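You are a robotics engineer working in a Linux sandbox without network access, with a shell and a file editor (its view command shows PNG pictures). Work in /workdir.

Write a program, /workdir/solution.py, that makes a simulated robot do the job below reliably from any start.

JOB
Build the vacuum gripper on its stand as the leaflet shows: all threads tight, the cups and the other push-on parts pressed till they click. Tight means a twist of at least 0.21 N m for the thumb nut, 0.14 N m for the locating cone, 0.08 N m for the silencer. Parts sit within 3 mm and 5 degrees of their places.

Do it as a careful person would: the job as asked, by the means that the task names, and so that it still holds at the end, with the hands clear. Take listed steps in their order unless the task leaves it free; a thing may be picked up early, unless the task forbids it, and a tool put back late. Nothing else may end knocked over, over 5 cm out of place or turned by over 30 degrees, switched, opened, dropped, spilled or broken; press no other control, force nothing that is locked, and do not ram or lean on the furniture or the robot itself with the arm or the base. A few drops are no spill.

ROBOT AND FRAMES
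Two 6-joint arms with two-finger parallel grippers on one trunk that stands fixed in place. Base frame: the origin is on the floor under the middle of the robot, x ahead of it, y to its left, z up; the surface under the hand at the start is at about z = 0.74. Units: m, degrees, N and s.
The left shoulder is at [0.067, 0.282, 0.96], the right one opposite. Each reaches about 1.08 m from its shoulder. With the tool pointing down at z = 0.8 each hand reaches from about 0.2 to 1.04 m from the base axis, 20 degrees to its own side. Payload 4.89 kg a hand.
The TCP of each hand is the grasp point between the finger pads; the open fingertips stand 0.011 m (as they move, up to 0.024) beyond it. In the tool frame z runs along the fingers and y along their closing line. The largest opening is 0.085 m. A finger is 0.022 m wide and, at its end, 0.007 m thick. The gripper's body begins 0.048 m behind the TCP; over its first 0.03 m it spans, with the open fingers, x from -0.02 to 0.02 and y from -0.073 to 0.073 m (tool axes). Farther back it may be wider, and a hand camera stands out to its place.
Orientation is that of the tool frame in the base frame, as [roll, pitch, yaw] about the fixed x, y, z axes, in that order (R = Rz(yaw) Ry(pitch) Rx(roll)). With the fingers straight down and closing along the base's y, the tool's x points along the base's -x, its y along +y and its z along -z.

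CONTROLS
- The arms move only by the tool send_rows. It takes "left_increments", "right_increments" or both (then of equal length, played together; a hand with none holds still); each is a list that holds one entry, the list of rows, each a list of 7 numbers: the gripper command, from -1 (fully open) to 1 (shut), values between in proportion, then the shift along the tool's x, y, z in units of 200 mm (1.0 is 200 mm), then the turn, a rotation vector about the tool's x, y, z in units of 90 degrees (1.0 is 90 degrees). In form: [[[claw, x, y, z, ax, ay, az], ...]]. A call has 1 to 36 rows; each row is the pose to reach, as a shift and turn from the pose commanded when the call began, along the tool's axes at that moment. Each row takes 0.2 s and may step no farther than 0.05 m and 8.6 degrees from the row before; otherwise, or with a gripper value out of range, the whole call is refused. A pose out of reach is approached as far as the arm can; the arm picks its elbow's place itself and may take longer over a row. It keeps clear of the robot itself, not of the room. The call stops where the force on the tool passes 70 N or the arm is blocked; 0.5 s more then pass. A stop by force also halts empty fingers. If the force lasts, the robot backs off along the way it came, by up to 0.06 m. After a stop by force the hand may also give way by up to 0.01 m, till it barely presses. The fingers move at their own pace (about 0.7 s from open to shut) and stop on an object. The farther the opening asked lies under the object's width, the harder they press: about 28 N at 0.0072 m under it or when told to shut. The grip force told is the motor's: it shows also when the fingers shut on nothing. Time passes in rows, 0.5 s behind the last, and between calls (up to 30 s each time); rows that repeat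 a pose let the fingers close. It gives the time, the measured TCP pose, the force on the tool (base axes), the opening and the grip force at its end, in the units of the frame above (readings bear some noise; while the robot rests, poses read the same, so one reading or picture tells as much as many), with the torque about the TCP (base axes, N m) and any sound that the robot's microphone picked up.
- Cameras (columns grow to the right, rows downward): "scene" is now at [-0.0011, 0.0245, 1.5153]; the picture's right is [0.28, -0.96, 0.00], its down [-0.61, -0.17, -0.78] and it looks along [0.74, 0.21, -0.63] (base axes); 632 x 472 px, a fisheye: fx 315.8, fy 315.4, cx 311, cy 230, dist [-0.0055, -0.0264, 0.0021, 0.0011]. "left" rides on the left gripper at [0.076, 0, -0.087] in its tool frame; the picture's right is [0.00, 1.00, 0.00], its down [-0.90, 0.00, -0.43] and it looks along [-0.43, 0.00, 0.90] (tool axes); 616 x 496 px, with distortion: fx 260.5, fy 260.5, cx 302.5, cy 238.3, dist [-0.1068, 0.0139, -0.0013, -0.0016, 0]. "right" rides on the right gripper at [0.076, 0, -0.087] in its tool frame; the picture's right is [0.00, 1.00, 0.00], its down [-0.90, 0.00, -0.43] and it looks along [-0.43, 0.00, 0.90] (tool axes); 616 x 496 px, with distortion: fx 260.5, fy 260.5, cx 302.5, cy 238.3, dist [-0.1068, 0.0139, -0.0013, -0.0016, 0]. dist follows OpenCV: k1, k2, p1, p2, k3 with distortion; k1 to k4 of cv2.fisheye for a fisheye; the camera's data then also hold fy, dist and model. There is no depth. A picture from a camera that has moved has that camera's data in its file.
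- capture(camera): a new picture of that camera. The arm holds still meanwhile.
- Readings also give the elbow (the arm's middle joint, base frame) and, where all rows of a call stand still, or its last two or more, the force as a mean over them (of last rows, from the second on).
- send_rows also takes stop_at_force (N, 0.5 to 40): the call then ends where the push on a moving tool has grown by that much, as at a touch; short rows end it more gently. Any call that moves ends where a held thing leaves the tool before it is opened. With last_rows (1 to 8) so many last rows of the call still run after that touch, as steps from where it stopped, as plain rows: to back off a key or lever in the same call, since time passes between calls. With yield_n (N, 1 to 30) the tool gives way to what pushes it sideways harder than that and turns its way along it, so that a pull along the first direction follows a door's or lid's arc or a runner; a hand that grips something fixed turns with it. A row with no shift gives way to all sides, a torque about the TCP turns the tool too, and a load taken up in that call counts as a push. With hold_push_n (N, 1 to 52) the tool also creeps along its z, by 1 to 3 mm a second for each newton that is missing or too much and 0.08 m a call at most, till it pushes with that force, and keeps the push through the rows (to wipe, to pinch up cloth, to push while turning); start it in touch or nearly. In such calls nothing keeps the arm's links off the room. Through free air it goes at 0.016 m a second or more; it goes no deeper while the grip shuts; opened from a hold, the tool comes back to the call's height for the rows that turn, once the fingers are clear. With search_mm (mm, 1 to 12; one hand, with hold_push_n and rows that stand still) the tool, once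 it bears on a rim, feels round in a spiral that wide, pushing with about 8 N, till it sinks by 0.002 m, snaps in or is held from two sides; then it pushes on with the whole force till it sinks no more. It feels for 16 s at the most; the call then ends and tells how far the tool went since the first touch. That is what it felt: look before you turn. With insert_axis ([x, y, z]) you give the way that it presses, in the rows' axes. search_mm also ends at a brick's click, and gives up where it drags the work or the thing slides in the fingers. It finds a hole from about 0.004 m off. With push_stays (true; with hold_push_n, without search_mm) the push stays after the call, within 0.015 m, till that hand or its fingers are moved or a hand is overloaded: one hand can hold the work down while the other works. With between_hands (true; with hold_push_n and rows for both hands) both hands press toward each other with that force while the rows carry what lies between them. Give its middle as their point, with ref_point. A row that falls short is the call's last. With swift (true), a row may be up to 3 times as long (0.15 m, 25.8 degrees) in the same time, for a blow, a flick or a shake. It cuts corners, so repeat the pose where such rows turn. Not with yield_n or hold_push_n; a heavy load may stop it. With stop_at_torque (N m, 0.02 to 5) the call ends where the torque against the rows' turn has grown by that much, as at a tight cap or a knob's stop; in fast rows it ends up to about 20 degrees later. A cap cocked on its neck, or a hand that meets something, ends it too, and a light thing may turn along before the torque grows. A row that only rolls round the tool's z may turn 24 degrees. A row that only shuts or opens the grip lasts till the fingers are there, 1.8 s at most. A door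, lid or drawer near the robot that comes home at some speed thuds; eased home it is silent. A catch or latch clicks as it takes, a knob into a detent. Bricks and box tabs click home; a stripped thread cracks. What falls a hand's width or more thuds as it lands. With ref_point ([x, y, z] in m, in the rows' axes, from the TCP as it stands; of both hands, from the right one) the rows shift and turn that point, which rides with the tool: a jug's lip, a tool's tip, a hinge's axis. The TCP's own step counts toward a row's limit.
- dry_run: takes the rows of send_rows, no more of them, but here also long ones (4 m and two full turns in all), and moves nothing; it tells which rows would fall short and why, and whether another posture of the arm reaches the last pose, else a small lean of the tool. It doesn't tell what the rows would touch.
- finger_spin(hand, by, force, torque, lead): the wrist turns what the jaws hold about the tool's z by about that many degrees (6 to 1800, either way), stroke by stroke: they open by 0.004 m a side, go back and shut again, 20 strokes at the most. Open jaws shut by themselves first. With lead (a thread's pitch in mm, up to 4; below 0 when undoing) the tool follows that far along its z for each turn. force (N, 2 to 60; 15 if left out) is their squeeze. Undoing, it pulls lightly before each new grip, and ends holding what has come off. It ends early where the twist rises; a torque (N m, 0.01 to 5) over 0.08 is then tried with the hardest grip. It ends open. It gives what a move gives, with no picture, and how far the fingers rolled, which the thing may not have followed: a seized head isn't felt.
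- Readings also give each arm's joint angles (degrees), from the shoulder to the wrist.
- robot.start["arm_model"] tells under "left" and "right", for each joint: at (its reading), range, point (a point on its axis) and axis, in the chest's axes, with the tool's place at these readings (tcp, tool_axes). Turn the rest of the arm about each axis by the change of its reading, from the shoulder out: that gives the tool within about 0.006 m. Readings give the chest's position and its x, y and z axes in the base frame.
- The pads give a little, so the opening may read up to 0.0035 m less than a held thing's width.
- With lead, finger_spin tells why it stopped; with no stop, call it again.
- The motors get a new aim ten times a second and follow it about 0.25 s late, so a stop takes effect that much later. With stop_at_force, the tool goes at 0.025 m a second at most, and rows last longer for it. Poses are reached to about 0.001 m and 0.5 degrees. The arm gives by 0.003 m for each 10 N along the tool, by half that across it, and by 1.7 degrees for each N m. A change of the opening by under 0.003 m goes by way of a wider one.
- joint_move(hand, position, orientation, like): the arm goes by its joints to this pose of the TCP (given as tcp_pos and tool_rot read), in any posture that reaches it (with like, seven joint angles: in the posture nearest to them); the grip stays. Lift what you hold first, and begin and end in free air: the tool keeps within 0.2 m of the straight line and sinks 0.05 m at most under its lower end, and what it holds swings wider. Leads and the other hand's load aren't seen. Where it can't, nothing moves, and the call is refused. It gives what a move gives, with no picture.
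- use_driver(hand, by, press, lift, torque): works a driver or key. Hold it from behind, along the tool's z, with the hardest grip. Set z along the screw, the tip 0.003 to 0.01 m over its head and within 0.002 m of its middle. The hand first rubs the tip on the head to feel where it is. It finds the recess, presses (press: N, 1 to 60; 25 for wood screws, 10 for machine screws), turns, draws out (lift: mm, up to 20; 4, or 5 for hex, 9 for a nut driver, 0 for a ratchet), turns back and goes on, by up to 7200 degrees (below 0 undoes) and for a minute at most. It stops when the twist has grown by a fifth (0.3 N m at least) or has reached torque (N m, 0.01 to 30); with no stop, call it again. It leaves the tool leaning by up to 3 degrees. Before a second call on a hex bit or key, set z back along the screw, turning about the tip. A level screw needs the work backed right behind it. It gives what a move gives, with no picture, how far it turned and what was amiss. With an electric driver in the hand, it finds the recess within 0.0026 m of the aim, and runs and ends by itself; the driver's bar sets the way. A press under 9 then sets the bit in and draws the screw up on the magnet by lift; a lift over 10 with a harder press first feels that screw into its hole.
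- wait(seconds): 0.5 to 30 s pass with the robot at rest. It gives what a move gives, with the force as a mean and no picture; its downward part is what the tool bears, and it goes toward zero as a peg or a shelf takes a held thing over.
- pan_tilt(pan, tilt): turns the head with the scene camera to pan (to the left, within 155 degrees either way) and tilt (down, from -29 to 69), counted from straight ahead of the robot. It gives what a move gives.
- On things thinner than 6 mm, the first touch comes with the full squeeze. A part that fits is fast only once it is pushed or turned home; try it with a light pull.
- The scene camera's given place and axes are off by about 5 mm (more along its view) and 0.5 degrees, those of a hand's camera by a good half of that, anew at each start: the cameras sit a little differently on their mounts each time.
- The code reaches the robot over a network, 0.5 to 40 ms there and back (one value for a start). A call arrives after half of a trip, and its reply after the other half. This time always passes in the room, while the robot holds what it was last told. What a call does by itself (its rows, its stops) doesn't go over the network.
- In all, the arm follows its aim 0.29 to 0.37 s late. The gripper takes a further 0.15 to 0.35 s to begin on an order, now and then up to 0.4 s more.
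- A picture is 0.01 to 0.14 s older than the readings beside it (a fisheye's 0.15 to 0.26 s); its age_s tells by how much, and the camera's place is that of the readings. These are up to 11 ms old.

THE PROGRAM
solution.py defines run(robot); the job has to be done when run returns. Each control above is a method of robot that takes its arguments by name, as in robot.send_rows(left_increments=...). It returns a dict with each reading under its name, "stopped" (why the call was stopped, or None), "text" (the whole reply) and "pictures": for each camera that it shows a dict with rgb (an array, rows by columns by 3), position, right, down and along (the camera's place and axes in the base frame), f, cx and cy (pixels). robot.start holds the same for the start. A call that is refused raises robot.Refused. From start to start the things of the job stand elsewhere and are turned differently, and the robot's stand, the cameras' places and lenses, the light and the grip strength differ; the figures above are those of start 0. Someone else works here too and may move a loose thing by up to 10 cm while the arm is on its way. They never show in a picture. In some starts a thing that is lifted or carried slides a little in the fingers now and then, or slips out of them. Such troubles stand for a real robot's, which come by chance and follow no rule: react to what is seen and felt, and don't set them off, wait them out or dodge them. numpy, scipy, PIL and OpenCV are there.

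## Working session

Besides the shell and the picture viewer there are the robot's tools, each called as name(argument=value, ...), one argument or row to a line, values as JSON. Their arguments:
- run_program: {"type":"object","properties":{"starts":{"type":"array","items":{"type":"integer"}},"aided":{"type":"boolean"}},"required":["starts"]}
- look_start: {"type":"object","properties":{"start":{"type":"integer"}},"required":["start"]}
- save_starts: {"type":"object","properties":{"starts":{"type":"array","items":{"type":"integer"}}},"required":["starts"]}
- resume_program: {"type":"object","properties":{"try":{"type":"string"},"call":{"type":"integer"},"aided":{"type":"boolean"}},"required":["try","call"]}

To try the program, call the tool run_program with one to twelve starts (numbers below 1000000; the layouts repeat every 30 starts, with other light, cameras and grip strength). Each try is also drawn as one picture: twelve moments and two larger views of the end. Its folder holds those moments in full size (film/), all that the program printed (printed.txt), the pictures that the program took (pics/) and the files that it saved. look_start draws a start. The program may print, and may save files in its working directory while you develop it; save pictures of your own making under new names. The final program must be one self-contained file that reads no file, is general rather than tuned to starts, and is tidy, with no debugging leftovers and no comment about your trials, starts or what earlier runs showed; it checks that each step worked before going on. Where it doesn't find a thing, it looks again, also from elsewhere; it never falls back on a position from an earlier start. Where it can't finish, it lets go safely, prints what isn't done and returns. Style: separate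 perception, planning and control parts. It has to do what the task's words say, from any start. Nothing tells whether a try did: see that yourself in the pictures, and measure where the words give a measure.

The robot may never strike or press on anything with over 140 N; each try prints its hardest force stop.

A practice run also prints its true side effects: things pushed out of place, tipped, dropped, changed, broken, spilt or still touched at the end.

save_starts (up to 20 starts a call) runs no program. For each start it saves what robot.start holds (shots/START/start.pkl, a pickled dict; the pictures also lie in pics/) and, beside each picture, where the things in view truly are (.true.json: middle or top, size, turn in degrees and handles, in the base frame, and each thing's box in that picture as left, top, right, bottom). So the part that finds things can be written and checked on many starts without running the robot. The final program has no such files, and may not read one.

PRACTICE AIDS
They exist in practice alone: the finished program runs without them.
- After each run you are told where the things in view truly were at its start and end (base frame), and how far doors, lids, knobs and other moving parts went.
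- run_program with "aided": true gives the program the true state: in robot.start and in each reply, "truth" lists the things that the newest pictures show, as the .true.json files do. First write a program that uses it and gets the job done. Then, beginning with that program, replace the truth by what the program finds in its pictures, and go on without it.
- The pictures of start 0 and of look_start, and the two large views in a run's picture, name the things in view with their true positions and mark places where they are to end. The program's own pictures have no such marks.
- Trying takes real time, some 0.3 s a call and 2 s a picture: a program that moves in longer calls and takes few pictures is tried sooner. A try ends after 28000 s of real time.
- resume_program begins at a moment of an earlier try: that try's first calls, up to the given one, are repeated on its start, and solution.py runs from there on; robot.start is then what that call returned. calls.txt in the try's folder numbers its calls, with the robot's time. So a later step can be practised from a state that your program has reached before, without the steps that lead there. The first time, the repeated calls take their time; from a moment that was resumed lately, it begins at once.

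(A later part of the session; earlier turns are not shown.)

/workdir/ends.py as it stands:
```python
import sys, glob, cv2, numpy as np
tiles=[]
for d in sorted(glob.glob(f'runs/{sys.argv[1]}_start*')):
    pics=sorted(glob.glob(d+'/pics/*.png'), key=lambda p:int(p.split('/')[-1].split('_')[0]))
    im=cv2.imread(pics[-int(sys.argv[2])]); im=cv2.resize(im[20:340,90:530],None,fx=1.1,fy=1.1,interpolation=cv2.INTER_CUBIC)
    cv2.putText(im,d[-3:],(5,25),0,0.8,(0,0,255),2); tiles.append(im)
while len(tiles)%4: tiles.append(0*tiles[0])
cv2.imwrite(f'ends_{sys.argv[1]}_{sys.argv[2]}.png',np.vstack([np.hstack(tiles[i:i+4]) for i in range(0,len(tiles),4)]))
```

run_program(
  starts=[160,161,162,163,164,165,166,167,168,169,170,171],
)

```text
start 160: the program ran to its end; ended at 1873 s after 1064 calls; force stops 0; side effects: none; picture: runs/036_start160/film.png
truly, at the start (base frame, m): gripper beam middle [0.862, 0.174, 0.766], turned 176.0 degrees; cross arm middle [0.913, 0.293, 0.766], turned -88.0 degrees; coil spring middle [0.647, -0.223, 0.752], turned 84.0 degrees; coil spring middle [0.681, -0.168, 0.752], turned 16.0 degrees; cross arm middle [0.842, 0.464, 0.766], turned -26.0 degrees; coil spring middle [0.743, -0.013, 0.752], turned -51.0 degrees; coil spring middle [0.776, -0.498, 0.752], turned 117.0 degrees; thumb nut middle [0.912, -0.413, 0.75], turned 128.0 degrees; locating cone middle [0.984, -0.058, 0.775], turned -20.0 degrees; bellows cup middle [0.819, -0.378, 0.755], turned -60.0 degrees; bellows cup middle [0.922, -0.234, 0.755], turned -25.0 degrees; thumb nut middle [1.035, -0.503, 0.75], turned 76.0 degrees; locating cone middle [0.694, -0.545, 0.775], turned -92.0 degrees; bellows cup middle [0.698, -0.381, 0.755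], turned 44.0 degrees; bellows cup middle [0.931, -0.49, 0.755], turned 35.0 degrees; vacuum ejector middle [0.758, -0.202, 0.759], turned -100.0 degrees
truly, at the end (base frame, m): gripper beam middle [0.855, -0.05, 0.811], turned -90.0 degrees; cross arm middle [0.855, -0.138, 0.837], turned -90.0 degrees; coil spring middle [0.947, 0.038, 0.843], turned 109.0 degrees; coil spring middle [0.762, -0.138, 0.843], turned 20.0 degrees; cross arm middle [0.855, 0.037, 0.837], turned -90.0 degrees; coil spring middle [0.947, -0.139, 0.843], turned -72.0 degrees; coil spring middle [0.762, 0.038, 0.843], turned -138.0 degrees; thumb nut middle [0.855, -0.138, 0.835], turned -80.0 degrees; locating cone middle [0.854, -0.194, 0.846], turned -121.0 degrees; bellows cup middle [0.947, -0.139, 0.87], turned -41.0 degrees; bellows cup middle [0.763, -0.138, 0.87], turned -109.0 degrees; thumb nut middle [0.855, 0.038, 0.835], turned -136.0 degrees; locating cone middle [0.855, 0.094, 0.846], turned 128.0 degrees; bellows cup middle [0.947, 0.037, 0.87], turned 80.0 degrees; bellows cup middle [0.763, 0.038, 0.87], turned 76.0 degrees; vacuum ejector middle [0.855, -0.05, 0.83], turned -90.0 degrees
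Taking stock again, because a part was heard to pop off.
The gripper is built.

start 161: the program ran to its end; ended at 1926 s after 1110 calls; force stops 0; side effects: none; picture: runs/036_start161/film.png
truly, at the start (base frame, m): gripper beam middle [0.869, 0.243, 0.766], turned -1.0 degrees; cross arm middle [0.885, 0.378, 0.766], turned 100.0 degrees; coil spring middle [0.986, 0.049, 0.752], turned 103.0 degrees; coil spring middle [0.676, 0.268, 0.752], turned 128.0 degrees; cross arm middle [0.823, 0.536, 0.766], turned -64.0 degrees; coil spring middle [0.744, 0.115, 0.752], turned -165.0 degrees; coil spring middle [0.833, -0.254, 0.752], turned 135.0 degrees; thumb nut middle [0.879, -0.132, 0.75], turned 12.0 degrees; locating cone middle [0.833, -0.21, 0.775], turned -75.0 degrees; bellows cup middle [0.954, -0.277, 0.755], turned 21.0 degrees; bellows cup middle [0.681, -0.139, 0.755], turned 172.0 degrees; thumb nut middle [0.733, 0.067, 0.75], turned -169.0 degrees; locating cone middle [0.9, -0.408, 0.775], turned 2.0 degrees; bellows cup middle [0.701, -0.529, 0.755], turned 151.0 degrees; bellows cup middle [0.948, -0.515, 0.755], turned -127.0 degrees; vacuum ejector middle [0.979, -0.031, 0.759], turned 164.0 degrees
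truly, at the end (base frame, m): gripper beam middle [0.855, 0.05, 0.811], turned -90.0 degrees; cross arm middle [0.856, -0.037, 0.837], turned 90.0 degrees; coil spring middle [0.947, -0.037, 0.843], turned 101.0 degrees; coil spring middle [0.763, 0.138, 0.843], turned 101.0 degrees; cross arm middle [0.855, 0.138, 0.837], turned -90.0 degrees; coil spring middle [0.764, -0.038, 0.843], turned 169.0 degrees; coil spring middle [0.947, 0.138, 0.843], turned 168.0 degrees; thumb nut middle [0.855, -0.038, 0.835], turned -147.0 degrees; locating cone middle [0.855, -0.094, 0.846], turned 60.0 degrees; bellows cup middle [0.948, -0.037, 0.87], turned 41.0 degrees; bellows cup middle [0.764, -0.038, 0.87], turned -179.0 degrees; thumb nut middle [0.855, 0.138, 0.835], turned -64.0 degrees; locating cone middle [0.855, 0.194, 0.846], turned -176.0 degrees; bellows cup middle [0.763, 0.139, 0.87], turned -158.0 degrees; bellows cup middle [0.947, 0.138, 0.87], turned -76.0 degrees; vacuum ejector middle [0.855, 0.05, 0.83], turned -90.0 degrees
The gripper is built.

start 162: the program ran to its end; ended at 2172 s after 1294 calls; force stops 0; side effects: none; picture: runs/036_start162/film.png
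truly, at the start (base frame, m): gripper beam middle [0.862, 0.199, 0.766], turned 155.0 degrees; cross arm middle [0.86, 0.357, 0.766], turned -90.0 degrees; coil spring middle [0.658, -0.111, 0.752], turned -46.0 degrees; coil spring middle [0.723, 0.046, 0.752], turned -11.0 degrees; cross arm middle [0.824, 0.508, 0.766], turned -44.0 degrees; coil spring middle [0.653, 0.104, 0.752], turned 36.0 degrees; coil spring middle [0.717, -0.129, 0.752], turned 157.0 degrees; thumb nut middle [0.837, -0.463, 0.75], turned 110.0 degrees; locating cone middle [1.063, -0.456, 0.775], turned -125.0 degrees; bellows cup middle [0.967, -0.346, 0.755], turned 60.0 degrees; bellows cup middle [0.732, -0.057, 0.755], turned 125.0 degrees; thumb nut middle [0.766, -0.577, 0.75], turned -93.0 degrees; locating cone middle [0.871, -0.308, 0.775], turned -109.0 degrees; bellows cup middle [0.838, -0.379, 0.755], turned -137.0 degrees; bellows cup middle [0.76, -0.511, 0.755], turned -73.0 degrees; vacuum ejector middle [0.916, -0.153, 0.759], turned 4.0 degrees
truly, at the end (base frame, m): gripper beam middle [0.855, 0.0, 0.811], turned -90.0 degrees; cross arm middle [0.855, -0.088, 0.837], turned -90.0 degrees; coil spring middle [0.946, 0.088, 0.843], turned -25.0 degrees; coil spring middle [0.947, -0.087, 0.843], turned -21.0 degrees; cross arm middle [0.855, 0.088, 0.837], turned -90.0 degrees; coil spring middle [0.763, 0.088, 0.843], turned 40.0 degrees; coil spring middle [0.763, -0.088, 0.843], turned 171.0 degrees; thumb nut middle [0.855, -0.088, 0.835], turned -104.0 degrees; locating cone middle [0.854, 0.144, 0.846], turned 64.0 degrees; bellows cup middle [0.947, -0.087, 0.87], turned 80.0 degrees; bellows cup middle [0.763, -0.088, 0.87], turned 120.0 degrees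; thumb nut middle [0.854, 0.088, 0.835], turned 59.0 degrees; locating cone middle [0.855, -0.144, 0.846], turned 36.0 degrees; bellows cup middle [0.763, 0.087, 0.87], turned -98.0 degrees; bellows cup middle [0.947, 0.088, 0.87], turned -23.0 degrees; vacuum ejector middle [0.855, 0.0, 0.83], turned -90.0 degrees
Taking stock again, because a part was heard to pop off.
Taking stock again, because the plug did not go on its pin.
The gripper is built.

start 163: the program ran to its end; ended at 2025 s after 1122 calls; force stops 0; side effects: none; picture: runs/036_start163/film.png
truly, at the start (base frame, m): gripper beam middle [0.856, 0.328, 0.766], turned -4.0 degrees; cross arm middle [0.732, 0.476, 0.766], turned 79.0 degrees; coil spring middle [0.736, 0.018, 0.752], turned 79.0 degrees; coil spring middle [0.733, -0.161, 0.752], turned -81.0 degrees; cross arm middle [0.756, 0.585, 0.766], turned -75.0 degrees; coil spring middle [0.681, 0.049, 0.752], turned 167.0 degrees; coil spring middle [0.862, 0.193, 0.752], turned -94.0 degrees; thumb nut middle [0.95, 0.207, 0.75], turned -170.0 degrees; locating cone middle [0.882, -0.054, 0.775], turned 62.0 degrees; bellows cup middle [0.701, -0.077, 0.755], turned -179.0 degrees; bellows cup middle [0.865, -0.118, 0.755], turned -159.0 degrees; locating cone middle [0.946, -0.218, 0.775], turned -18.0 degrees; bellows cup middle [0.705, -0.297, 0.755], turned 125.0 degrees; bellows cup middle [0.832, -0.228, 0.755], turned -99.0 degrees; vacuum ejector middle [0.981, 0.029, 0.759], turned -166.0 degrees; silencer middle [0.901, -0.247, 0.76], turned -149.0 degrees
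truly, at the end (base frame, m): gripper beam middle [0.855, 0.1, 0.811], turned -90.0 degrees; cross arm middle [0.855, 0.012, 0.837], turned 90.0 degrees; coil spring middle [0.948, 0.189, 0.843], turned 90.0 degrees; coil spring middle [0.763, 0.188, 0.843], turned -117.0 degrees; cross arm middle [0.855, 0.188, 0.837], turned -90.0 degrees; coil spring middle [0.763, 0.012, 0.843], turned 169.0 degrees; coil spring middle [0.946, 0.011, 0.843], turned -31.0 degrees; thumb nut middle [0.855, 0.188, 0.835], turned -68.0 degrees; locating cone middle [0.855, -0.044, 0.846], turned -174.0 degrees; bellows cup middle [0.763, 0.012, 0.87], turned -170.0 degrees; bellows cup middle [0.947, 0.012, 0.87], turned -176.0 degrees; thumb nut middle [0.855, 0.012, 0.835], turned 54.0 degrees; locating cone middle [0.855, 0.244, 0.846], turned 160.0 degrees; bellows cup middle [0.947, 0.189, 0.87], turned 156.0 degrees; bellows cup middle [0.763, 0.187, 0.87], turned -66.0 degrees; vacuum ejector middle [0.855, 0.1, 0.83], turned -90.0 degrees
The gripper is built.

start 164: the program ran to its end; ended at 2785 s after 1570 calls; force stops 0; side effects: none; picture: runs/036_start164/film.png
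truly, at the start (base frame, m): gripper beam middle [0.825, 0.245, 0.766], turned 0.0 degrees; cross arm middle [0.914, 0.119, 0.766], turned -107.0 degrees; coil spring middle [0.72, 0.06, 0.752], turned 94.0 degrees; coil spring middle [0.809, -0.301, 0.752], turned 20.0 degrees; cross arm middle [0.835, 0.464, 0.766], turned 48.0 degrees; coil spring middle [0.678, 0.09, 0.752], turned -81.0 degrees; coil spring middle [0.73, -0.377, 0.752], turned 170.0 degrees; thumb nut middle [0.7, -0.511, 0.75], turned -117.0 degrees; locating cone middle [0.859, -0.125, 0.775], turned -52.0 degrees; bellows cup middle [0.837, -0.584, 0.755], turned -169.0 degrees; bellows cup middle [0.946, -0.179, 0.755], turned -114.0 degrees; thumb nut middle [0.75, -0.104, 0.75], turned -133.0 degrees; locating cone middle [0.918, -0.325, 0.775], turned -26.0 degrees; bellows cup middle [0.658, -0.228, 0.755], turned -149.0 degrees; bellows cup middle [0.852, -0.473, 0.755], turned -124.0 degrees; vacuum ejector middle [1.051, -0.359, 0.759], turned 179.0 degrees
truly, at the end (base frame, m): gripper beam middle [0.855, 0.0, 0.811], turned -90.0 degrees; cross arm middle [0.855, -0.087, 0.837], turned -90.0 degrees; coil spring middle [0.763, -0.086, 0.843], turned 109.0 degrees; coil spring middle [0.946, -0.087, 0.843], turned 37.0 degrees; cross arm middle [0.855, 0.088, 0.837], turned 90.0 degrees; coil spring middle [0.948, 0.088, 0.843], turned -77.0 degrees; coil spring middle [0.763, 0.088, 0.843], turned -104.0 degrees; thumb nut middle [0.855, 0.088, 0.835], turned 62.0 degrees; locating cone middle [0.855, 0.144, 0.846], turned 122.0 degrees; bellows cup middle [0.763, 0.088, 0.87], turned -116.0 degrees; bellows cup middle [0.947, -0.088, 0.87], turned -123.0 degrees; thumb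 nut middle [0.854, -0.088, 0.835], turned 7.0 degrees; locating cone middle [0.854, -0.144, 0.846], turned 119.0 degrees; bellows cup middle [0.763, -0.086, 0.87], turned -138.0 degrees; bellows cup middle [0.947, 0.088, 0.87], turned -83.0 degrees; vacuum ejector middle [0.855, 0.0, 0.83], turned -90.0 degrees
Taking stock again, because the silencer is not where it was.
Taking stock again, because the silencer is not where it was.
Taking stock again, because the fingers did not close on the part as they should.
The gripper is built.

start 165: the program ran to its end; ended at 1866 s after 1030 calls; force stops 0; side effects: none; picture: runs/036_start165/film.png
truly, at the start (base frame, m): gripper beam middle [0.871, 0.225, 0.766], turned 143.0 degrees; cross arm middle [0.906, 0.428, 0.766], turned -91.0 degrees; coil spring middle [0.71, -0.084, 0.752], turned -168.0 degrees; coil spring middle [0.788, -0.102, 0.752], turned 158.0 degrees; cross arm middle [0.919, 0.567, 0.766], turned -134.0 degrees; coil spring middle [0.716, -0.148, 0.752], turned 172.0 degrees; coil spring middle [0.924, -0.109, 0.752], turned 172.0 degrees; thumb nut middle [1.077, -0.4, 0.75], turned -38.0 degrees; locating cone middle [0.855, -0.343, 0.775], turned -89.0 degrees; bellows cup middle [0.745, -0.011, 0.755], turned -172.0 degrees; bellows cup middle [0.694, -0.543, 0.755], turned 26.0 degrees; thumb nut middle [0.818, -0.193, 0.75], turned -41.0 degrees; locating cone middle [0.956, -0.252, 0.775], turned 126.0 degrees; bellows cup middle [0.914, -0.446, 0.755], turned 63.0 degrees; bellows cup middle [0.767, -0.397, 0.755], turned 154.0 degrees; vacuum ejector middle [0.772, -0.249, 0.759], turned -171.0 degrees
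truly, at the end (base frame, m): gripper beam middle [0.855, 0.05, 0.811], turned -90.0 degrees; cross arm middle [0.856, -0.037, 0.837], turned -90.0 degrees; coil spring middle [0.763, -0.037, 0.843], turned -161.0 degrees; coil spring middle [0.765, 0.138, 0.843], turned 135.0 degrees; cross arm middle [0.856, 0.138, 0.837], turned -90.0 degrees; coil spring middle [0.948, 0.138, 0.843], turned -169.0 degrees; coil spring middle [0.947, -0.038, 0.843], turned 88.0 degrees; thumb nut middle [0.855, 0.138, 0.835], turned 132.0 degrees; locating cone middle [0.855, 0.194, 0.846], turned 88.0 degrees; bellows cup middle [0.764, -0.037, 0.87], turned -174.0 degrees; bellows cup middle [0.948, 0.138, 0.87], turned 81.0 degrees; thumb nut middle [0.856, -0.038, 0.835], turned 57.0 degrees; locating cone middle [0.856, -0.094, 0.846], turned -95.0 degrees; bellows cup middle [0.764, 0.138, 0.87], turned 105.0 degrees; bellows cup middle [0.948, -0.037, 0.87], turned -180.0 degrees; vacuum ejector middle [0.855, 0.05, 0.83], turned -90.0 degrees
The gripper is built.

start 166: the program ran to its end; ended at 4195 s after 2447 calls; force stops 0; side effects: none; picture: runs/036_start166/film.png
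truly, at the start (base frame, m): gripper beam middle [0.816, 0.298, 0.766], turned 4.0 degrees; cross arm middle [0.825, 0.407, 0.766], turned -90.0 degrees; coil spring middle [0.846, 0.162, 0.752], turned 23.0 degrees; coil spring middle [0.678, -0.069, 0.752], turned 143.0 degrees; cross arm middle [0.757, 0.52, 0.766], turned -51.0 degrees; coil spring middle [0.79, -0.115, 0.752], turned -39.0 degrees; coil spring middle [0.807, 0.191, 0.752], turned -98.0 degrees; thumb nut middle [1.002, 0.086, 0.75], turned 61.0 degrees; locating cone middle [0.866, -0.109, 0.775], turned -152.0 degrees; bellows cup middle [0.764, -0.173, 0.755], turned -5.0 degrees; bellows cup middle [0.695, 0.14, 0.755], turned 80.0 degrees; thumb nut middle [0.886, -0.332, 0.75], turned 61.0 degrees; locating cone middle [0.716, -0.384, 0.775], turned -123.0 degrees; bellows cup middle [0.889, -0.172, 0.755], turned -147.0 degrees; bellows cup middle [0.7, -0.446, 0.755], turned 33.0 degrees; vacuum ejector middle [0.818, -0.328, 0.759], turned -86.0 degrees
truly, at the end (base frame, m): gripper beam middle [0.855, 0.05, 0.811], turned -90.0 degrees; cross arm middle [0.855, -0.037, 0.837], turned -90.0 degrees; coil spring middle [0.763, 0.137, 0.843], turned -139.0 degrees; coil spring middle [0.763, -0.038, 0.843], turned 154.0 degrees; cross arm middle [0.855, 0.138, 0.837], turned -90.0 degrees; coil spring middle [0.946, -0.038, 0.843], turned 3.0 degrees; coil spring middle [0.947, 0.139, 0.843], turned -141.0 degrees; thumb nut middle [0.854, -0.038, 0.835], turned 167.0 degrees; locating cone middle [0.854, -0.094, 0.846], turned -170.0 degrees; bellows cup middle [0.947, 0.139, 0.87], turned -5.0 degrees; bellows cup middle [0.763, -0.037, 0.87], turned 59.0 degrees; thumb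 nut middle [0.855, 0.138, 0.835], turned -121.0 degrees; locating cone middle [0.855, 0.194, 0.846], turned 40.0 degrees; bellows cup middle [0.947, -0.038, 0.87], turned -172.0 degrees; bellows cup middle [0.763, 0.138, 0.87], turned 80.0 degrees; vacuum ejector middle [0.855, 0.05, 0.83], turned -90.0 degrees
Taking stock again, because the spring has left the fingers.
Taking stock again, because the beam has left the fingers.
Taking stock again, because the spot for the beam is taken.
Taking stock again, because the spot for the beam is taken.
Taking stock again, because the fingers met something on their way to the beam.
Taking stock again, because the beam has left the fingers.
Taking stock again, because the ejector has left the fingers.
Taking stock again, because the plug has left the fingers.
Taking stock again, because the fingers did not close on the part as they should.
The gripper is built.

start 167: the program ran to its end; ended at 1720 s after 975 calls; force stops 0; side effects: none; picture: runs/036_start167/film.png
truly, at the start (base frame, m): gripper beam middle [0.962, 0.237, 0.766], turned 95.0 degrees; cross arm middle [0.714, 0.187, 0.766], turned 160.0 degrees; coil spring middle [0.848, -0.147, 0.752], turned 52.0 degrees; coil spring middle [0.648, 0.037, 0.752], turned 66.0 degrees; cross arm middle [0.869, 0.491, 0.766], turned 59.0 degrees; coil spring middle [0.76, -0.086, 0.752], turned 8.0 degrees; coil spring middle [0.703, 0.051, 0.752], turned -112.0 degrees; thumb nut middle [0.874, -0.067, 0.75], turned 155.0 degrees; locating cone middle [0.728, -0.453, 0.775], turned 14.0 degrees; bellows cup middle [0.701, -0.2, 0.755], turned -18.0 degrees; bellows cup middle [0.949, -0.157, 0.755], turned -13.0 degrees; thumb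 nut middle [0.891, -0.501, 0.75], turned -152.0 degrees; locating cone middle [0.908, -0.272, 0.775], turned 24.0 degrees; bellows cup middle [0.671, -0.3, 0.755], turned -85.0 degrees; bellows cup middle [1.013, -0.101, 0.755], turned 87.0 degrees; vacuum ejector middle [0.829, -0.358, 0.759], turned 68.0 degrees
truly, at the end (base frame, m): gripper beam middle [0.855, 0.05, 0.811], turned -90.0 degrees; cross arm middle [0.854, -0.038, 0.837], turned 90.0 degrees; coil spring middle [0.946, -0.037, 0.843], turned 5.0 degrees; coil spring middle [0.946, 0.138, 0.843], turned 74.0 degrees; cross arm middle [0.854, 0.138, 0.837], turned 90.0 degrees; coil spring middle [0.762, -0.038, 0.843], turned -34.0 degrees; coil spring middle [0.761, 0.138, 0.843], turned -105.0 degrees; thumb nut middle [0.854, -0.038, 0.835], turned -111.0 degrees; locating cone middle [0.855, 0.194, 0.846], turned -141.0 degrees; bellows cup middle [0.762, -0.038, 0.87], turned -5.0 degrees; bellows cup middle [0.762, 0.138, 0.87], turned 4.0 degrees; thumb nut middle [0.855, 0.138, 0.835], turned 45.0 degrees; locating cone middle [0.854, -0.094, 0.846], turned 159.0 degrees; bellows cup middle [0.946, 0.138, 0.87], turned -65.0 degrees; bellows cup middle [0.946, -0.037, 0.87], turned 54.0 degrees; vacuum ejector middle [0.855, 0.05, 0.83], turned -90.0 degrees
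The gripper is built.

start 168: the program ran to its end; ended at 1732 s after 1011 calls; force stops 0; side effects: none; picture: runs/036_start168/film.png
truly, at the start (base frame, m): gripper beam middle [0.848, 0.124, 0.766], turned -4.0 degrees; cross arm middle [0.884, 0.294, 0.766], turned -109.0 degrees; coil spring middle [0.659, 0.334, 0.752], turned -123.0 degrees; coil spring middle [0.717, -0.023, 0.752], turned -49.0 degrees; cross arm middle [0.853, 0.391, 0.766], turned 97.0 degrees; coil spring middle [0.709, -0.115, 0.752], turned -86.0 degrees; coil spring middle [0.754, -0.103, 0.752], turned 8.0 degrees; thumb nut middle [0.932, -0.32, 0.75], turned 64.0 degrees; locating cone middle [0.926, -0.384, 0.775], turned 122.0 degrees; bellows cup middle [0.814, -0.651, 0.755], turned 25.0 degrees; bellows cup middle [0.953, -0.006, 0.755], turned -159.0 degrees; thumb nut middle [0.699, -0.234, 0.75], turned -66.0 degrees; locating cone middle [0.777, -0.32, 0.775], turned -36.0 degrees; bellows cup middle [0.696, -0.329, 0.755], turned 82.0 degrees; bellows cup middle [1.076, -0.475, 0.755], turned -154.0 degrees; vacuum ejector middle [0.845, -0.207, 0.759], turned -5.0 degrees
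truly, at the end (base frame, m): gripper beam middle [0.855, -0.05, 0.811], turned -90.0 degrees; cross arm middle [0.855, -0.138, 0.837], turned -90.0 degrees; coil spring middle [0.947, 0.037, 0.843], turned -142.0 degrees; coil spring middle [0.763, 0.039, 0.843], turned -51.0 degrees; cross arm middle [0.855, 0.038, 0.837], turned 89.0 degrees; coil spring middle [0.764, -0.138, 0.843], turned -91.0 degrees; coil spring middle [0.947, -0.137, 0.843], turned -66.0 degrees; thumb nut middle [0.855, 0.038, 0.835], turned 170.0 degrees; locating cone middle [0.855, 0.094, 0.846], turned -57.0 degrees; bellows cup middle [0.947, 0.037, 0.87], turned 77.0 degrees; bellows cup middle [0.763, 0.039, 0.87], turned -140.0 degrees; thumb nut middle [0.854, -0.138, 0.835], turned 75.0 degrees; locating cone middle [0.854, -0.194, 0.846], turned 103.0 degrees; bellows cup middle [0.763, -0.138, 0.87], turned 96.0 degrees; bellows cup middle [0.947, -0.137, 0.87], turned -133.0 degrees; vacuum ejector middle [0.855, -0.05, 0.83], turned -90.0 degrees
Taking stock again, because the ejector is not where it was.
The gripper is built.

start 169: the program ran to its end; ended at 2995 s after 1747 calls; force stops 0; side effects: none; picture: runs/036_start169/film.png
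truly, at the start (base frame, m): gripper beam middle [0.873, 0.297, 0.766], turned -19.0 degrees; cross arm middle [0.945, 0.561, 0.766], turned -86.0 degrees; coil spring middle [0.695, -0.022, 0.752], turned 99.0 degrees; coil spring middle [0.871, 0.13, 0.752], turned 136.0 degrees; cross arm middle [0.727, 0.444, 0.766], turned -87.0 degrees; coil spring middle [0.674, 0.144, 0.752], turned 75.0 degrees; coil spring middle [0.673, 0.031, 0.752], turned 12.0 degrees; thumb nut middle [0.934, -0.499, 0.75], turned -143.0 degrees; locating cone middle [0.687, -0.221, 0.775], turned -89.0 degrees; bellows cup middle [0.879, -0.203, 0.755], turned 1.0 degrees; bellows cup middle [0.695, 0.095, 0.755], turned 3.0 degrees; thumb nut middle [0.958, -0.02, 0.75], turned 121.0 degrees; locating cone middle [0.779, -0.381, 0.775], turned 172.0 degrees; bellows cup middle [0.678, -0.295, 0.755], turned -1.0 degrees; bellows cup middle [0.95, -0.162, 0.755], turned 133.0 degrees; vacuum ejector middle [0.894, -0.379, 0.759], turned -48.0 degrees
truly, at the end (base frame, m): gripper beam middle [0.855, 0.05, 0.811], turned -90.0 degrees; cross arm middle [0.855, 0.139, 0.837], turned -89.0 degrees; coil spring middle [0.765, -0.038, 0.843], turned 97.0 degrees; coil spring middle [0.763, 0.137, 0.843], turned 173.0 degrees; cross arm middle [0.856, -0.038, 0.837], turned -90.0 degrees; coil spring middle [0.947, 0.14, 0.843], turned 69.0 degrees; coil spring middle [0.948, -0.037, 0.843], turned 3.0 degrees; thumb nut middle [0.855, 0.138, 0.835], turned -5.0 degrees; locating cone middle [0.856, -0.094, 0.846], turned 94.0 degrees; bellows cup middle [0.763, 0.138, 0.87], turned 31.0 degrees; bellows cup middle [0.764, -0.038, 0.87], turned -5.0 degrees; thumb nut middle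 [0.856, -0.038, 0.835], turned -165.0 degrees; locating cone middle [0.855, 0.194, 0.846], turned 4.0 degrees; bellows cup middle [0.947, 0.14, 0.87], turned 23.0 degrees; bellows cup middle [0.948, -0.038, 0.87], turned 132.0 degrees; vacuum ejector middle [0.855, 0.05, 0.83], turned -90.0 degrees
Taking stock again, because the thumb nut has left the fingers.
Taking stock again, because the cross arm has left the fingers.
Taking stock again, because the cone has left the fingers.
Taking stock again, because the spring has left the fingers.
Taking stock again, because the cup has left the fingers.
The gripper is built.

start 170: the program ran to its end; ended at 1884 s after 1104 calls; force stops 0; side effects: none; picture: runs/036_start170/film.png
truly, at the start (base frame, m): gripper beam middle [0.879, 0.119, 0.766], turned 178.0 degrees; cross arm middle [0.808, 0.263, 0.766], turned 97.0 degrees; coil spring middle [0.866, -0.227, 0.752], turned 70.0 degrees; coil spring middle [0.68, 0.062, 0.752], turned 65.0 degrees; cross arm middle [0.935, 0.434, 0.766], turned 89.0 degrees; coil spring middle [0.74, -0.066, 0.752], turned -9.0 degrees; coil spring middle [0.698, -0.077, 0.752], turned 79.0 degrees; thumb nut middle [0.739, -0.379, 0.75], turned -85.0 degrees; locating cone middle [0.734, -0.46, 0.775], turned -74.0 degrees; bellows cup middle [0.835, -0.539, 0.755], turned 127.0 degrees; bellows cup middle [0.985, -0.432, 0.755], turned -119.0 degrees; thumb nut middle [0.675, -0.245, 0.75], turned 100.0 degrees; locating cone middle [1.031, -0.323, 0.775], turned 51.0 degrees; bellows cup middle [0.742, -0.598, 0.755], turned 102.0 degrees; bellows cup middle [0.835, -0.401, 0.755], turned 86.0 degrees; vacuum ejector middle [0.882, -0.287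, 0.759], turned 20.0 degrees
truly, at the end (base frame, m): gripper beam middle [0.855, -0.05, 0.811], turned -90.0 degrees; cross arm middle [0.855, -0.137, 0.837], turned 90.0 degrees; coil spring middle [0.947, 0.039, 0.843], turned 95.0 degrees; coil spring middle [0.763, 0.038, 0.843], turned 60.0 degrees; cross arm middle [0.855, 0.039, 0.837], turned 90.0 degrees; coil spring middle [0.763, -0.138, 0.843], turned -22.0 degrees; coil spring middle [0.947, -0.137, 0.843], turned 73.0 degrees; thumb nut middle [0.855, 0.038, 0.835], turned 96.0 degrees; locating cone middle [0.855, 0.094, 0.846], turned 124.0 degrees; bellows cup middle [0.763, 0.038, 0.87], turned 168.0 degrees; bellows cup middle [0.947, -0.138, 0.87], turned -93.0 degrees; thumb nut middle [0.855, -0.138, 0.835], turned -148.0 degrees; locating cone middle [0.855, -0.194, 0.846], turned -163.0 degrees; bellows cup middle [0.947, 0.039, 0.87], turned 157.0 degrees; bellows cup middle [0.763, -0.137, 0.87], turned 108.0 degrees; vacuum ejector middle [0.855, -0.05, 0.83], turned -91.0 degrees
Taking stock again, because a part was heard to pop off.
The gripper is built.

start 171: the program ran to its end; ended at 2019 s after 1206 calls; force stops 0; side effects: none; picture: runs/036_start171/film.png
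truly, at the start (base frame, m): gripper beam middle [0.839, 0.266, 0.766], turned 107.0 degrees; cross arm middle [0.823, 0.565, 0.766], turned -116.0 degrees; coil spring middle [0.697, -0.058, 0.752], turned -65.0 degrees; coil spring middle [0.828, -0.049, 0.752], turned -174.0 degrees; cross arm middle [0.825, 0.467, 0.766], turned -90.0 degrees; coil spring middle [0.682, -0.148, 0.752], turned 143.0 degrees; coil spring middle [0.718, -0.195, 0.752], turned 142.0 degrees; locating cone middle [0.977, -0.082, 0.775], turned 79.0 degrees; bellows cup middle [0.865, -0.095, 0.755], turned 168.0 degrees; bellows cup middle [0.759, -0.457, 0.755], turned -79.0 degrees; thumb nut middle [0.781, -0.208, 0.75], turned -102.0 degrees; locating cone middle [0.839, -0.306, 0.775], turned -79.0 degrees; bellows cup middle [0.754, -0.265, 0.755], turned 49.0 degrees; bellows cup middle [0.872, -0.495, 0.755], turned 118.0 degrees; vacuum ejector middle [0.866, -0.181, 0.759], turned 47.0 degrees; silencer middle [0.93, -0.379, 0.76], turned -59.0 degrees
truly, at the end (base frame, m): gripper beam middle [0.855, 0.05, 0.811], turned -90.0 degrees; cross arm middle [0.855, 0.138, 0.837], turned -90.0 degrees; coil spring middle [0.763, -0.037, 0.843], turned -103.0 degrees; coil spring middle [0.947, -0.039, 0.843], turned -108.0 degrees; cross arm middle [0.855, -0.038, 0.837], turned -90.0 degrees; coil spring middle [0.763, 0.139, 0.843], turned 100.0 degrees; coil spring middle [0.946, 0.137, 0.843], turned 167.0 degrees; thumb nut middle [0.855, -0.038, 0.835], turned -19.0 degrees; locating cone middle [0.855, -0.094, 0.846], turned 154.0 degrees; bellows cup middle [0.947, -0.039, 0.87], turned 165.0 degrees; bellows cup middle [0.763, 0.138, 0.87], turned -37.0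 degrees; thumb nut middle [0.855, 0.138, 0.835], turned -16.0 degrees; locating cone middle [0.856, 0.194, 0.846], turned 118.0 degrees; bellows cup middle [0.763, -0.038, 0.87], turned 68.0 degrees; bellows cup middle [0.947, 0.137, 0.87], turned 164.0 degrees; vacuum ejector middle [0.855, 0.05, 0.83], turned -90.0 degrees
Taking stock again, because the fingers did not close on the part as they should.
The gripper is built.
```

```bash
cd /workdir && python ends.py 036 1 && md5sum solution.py runs/036_start166/solution.py && cat runs/036_start*/printed.txt | sort | uniq -c
```

```text
4dff8072e36e2b90b1644005c0e398ec  solution.py
4dff8072e36e2b90b1644005c0e398ec  runs/036_start166/solution.py
      3 Taking stock again, because a part was heard to pop off.
      2 Taking stock again, because the beam has left the fingers.
      1 Taking stock again, because the cone has left the fingers.
      1 Taking stock again, because the cross arm has left the fingers.
      1 Taking stock again, because the cup has left the fingers.
      1 Taking stock again, because the ejector has left the fingers.
      1 Taking stock again, because the ejector is not where it was.
      3 Taking stock again, because the fingers did not close on the part as they should.
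      1 Taking stock again, because the fingers met something on their way to the beam.
      1 Taking stock again, because the plug did not go on its pin.
      1 Taking stock again, because the plug has left the fingers.
      2 Taking stock again, because the silencer is not where it was.
      2 Taking stock again, because the spot for the beam is taken.
      2 Taking stock again, because the spring has left the fingers.
      1 Taking stock again, because the thumb nut has left the fingers.
     12 The gripper is built.
```

View /workdir/ends_036_1.png

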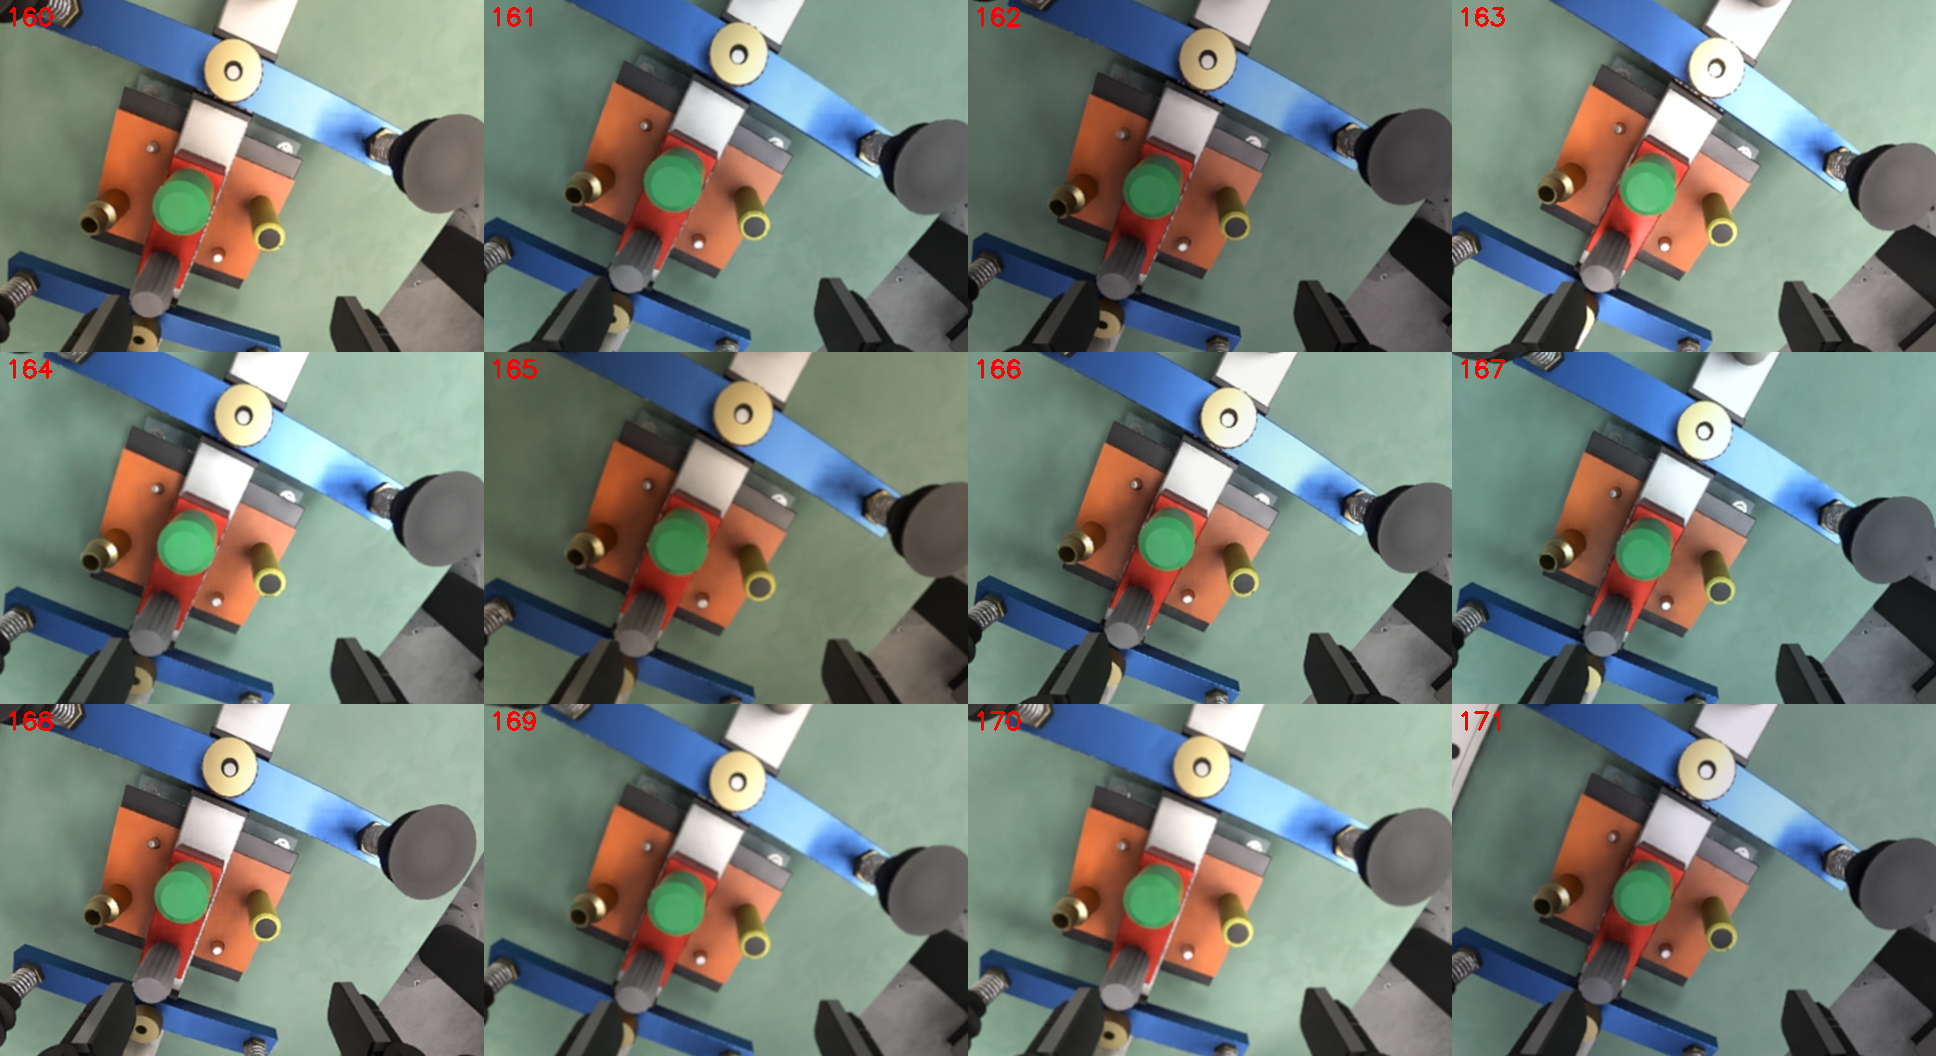

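View /workdir/runs/036_start166/film.png

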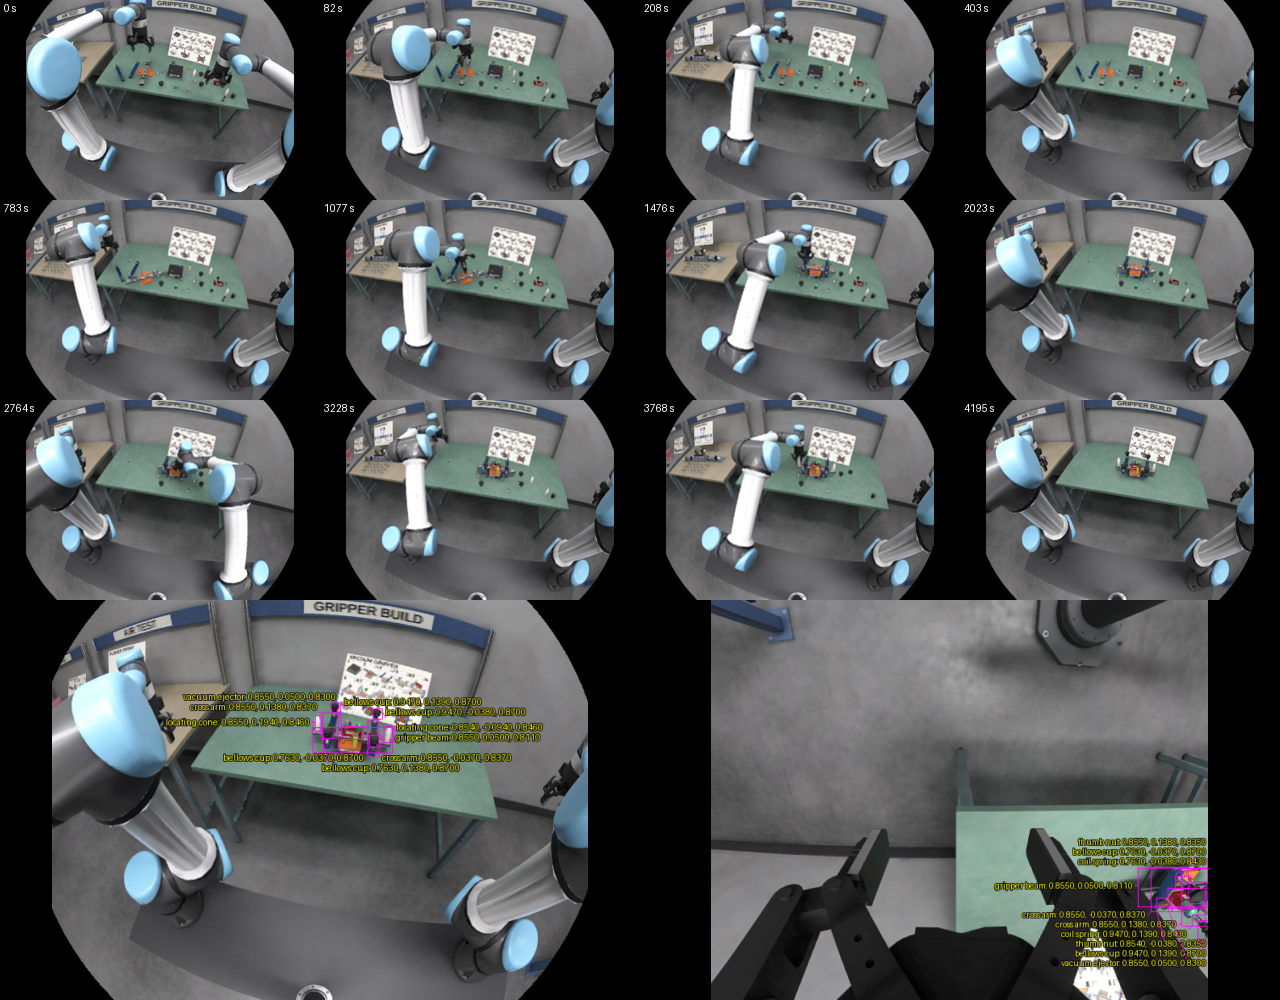

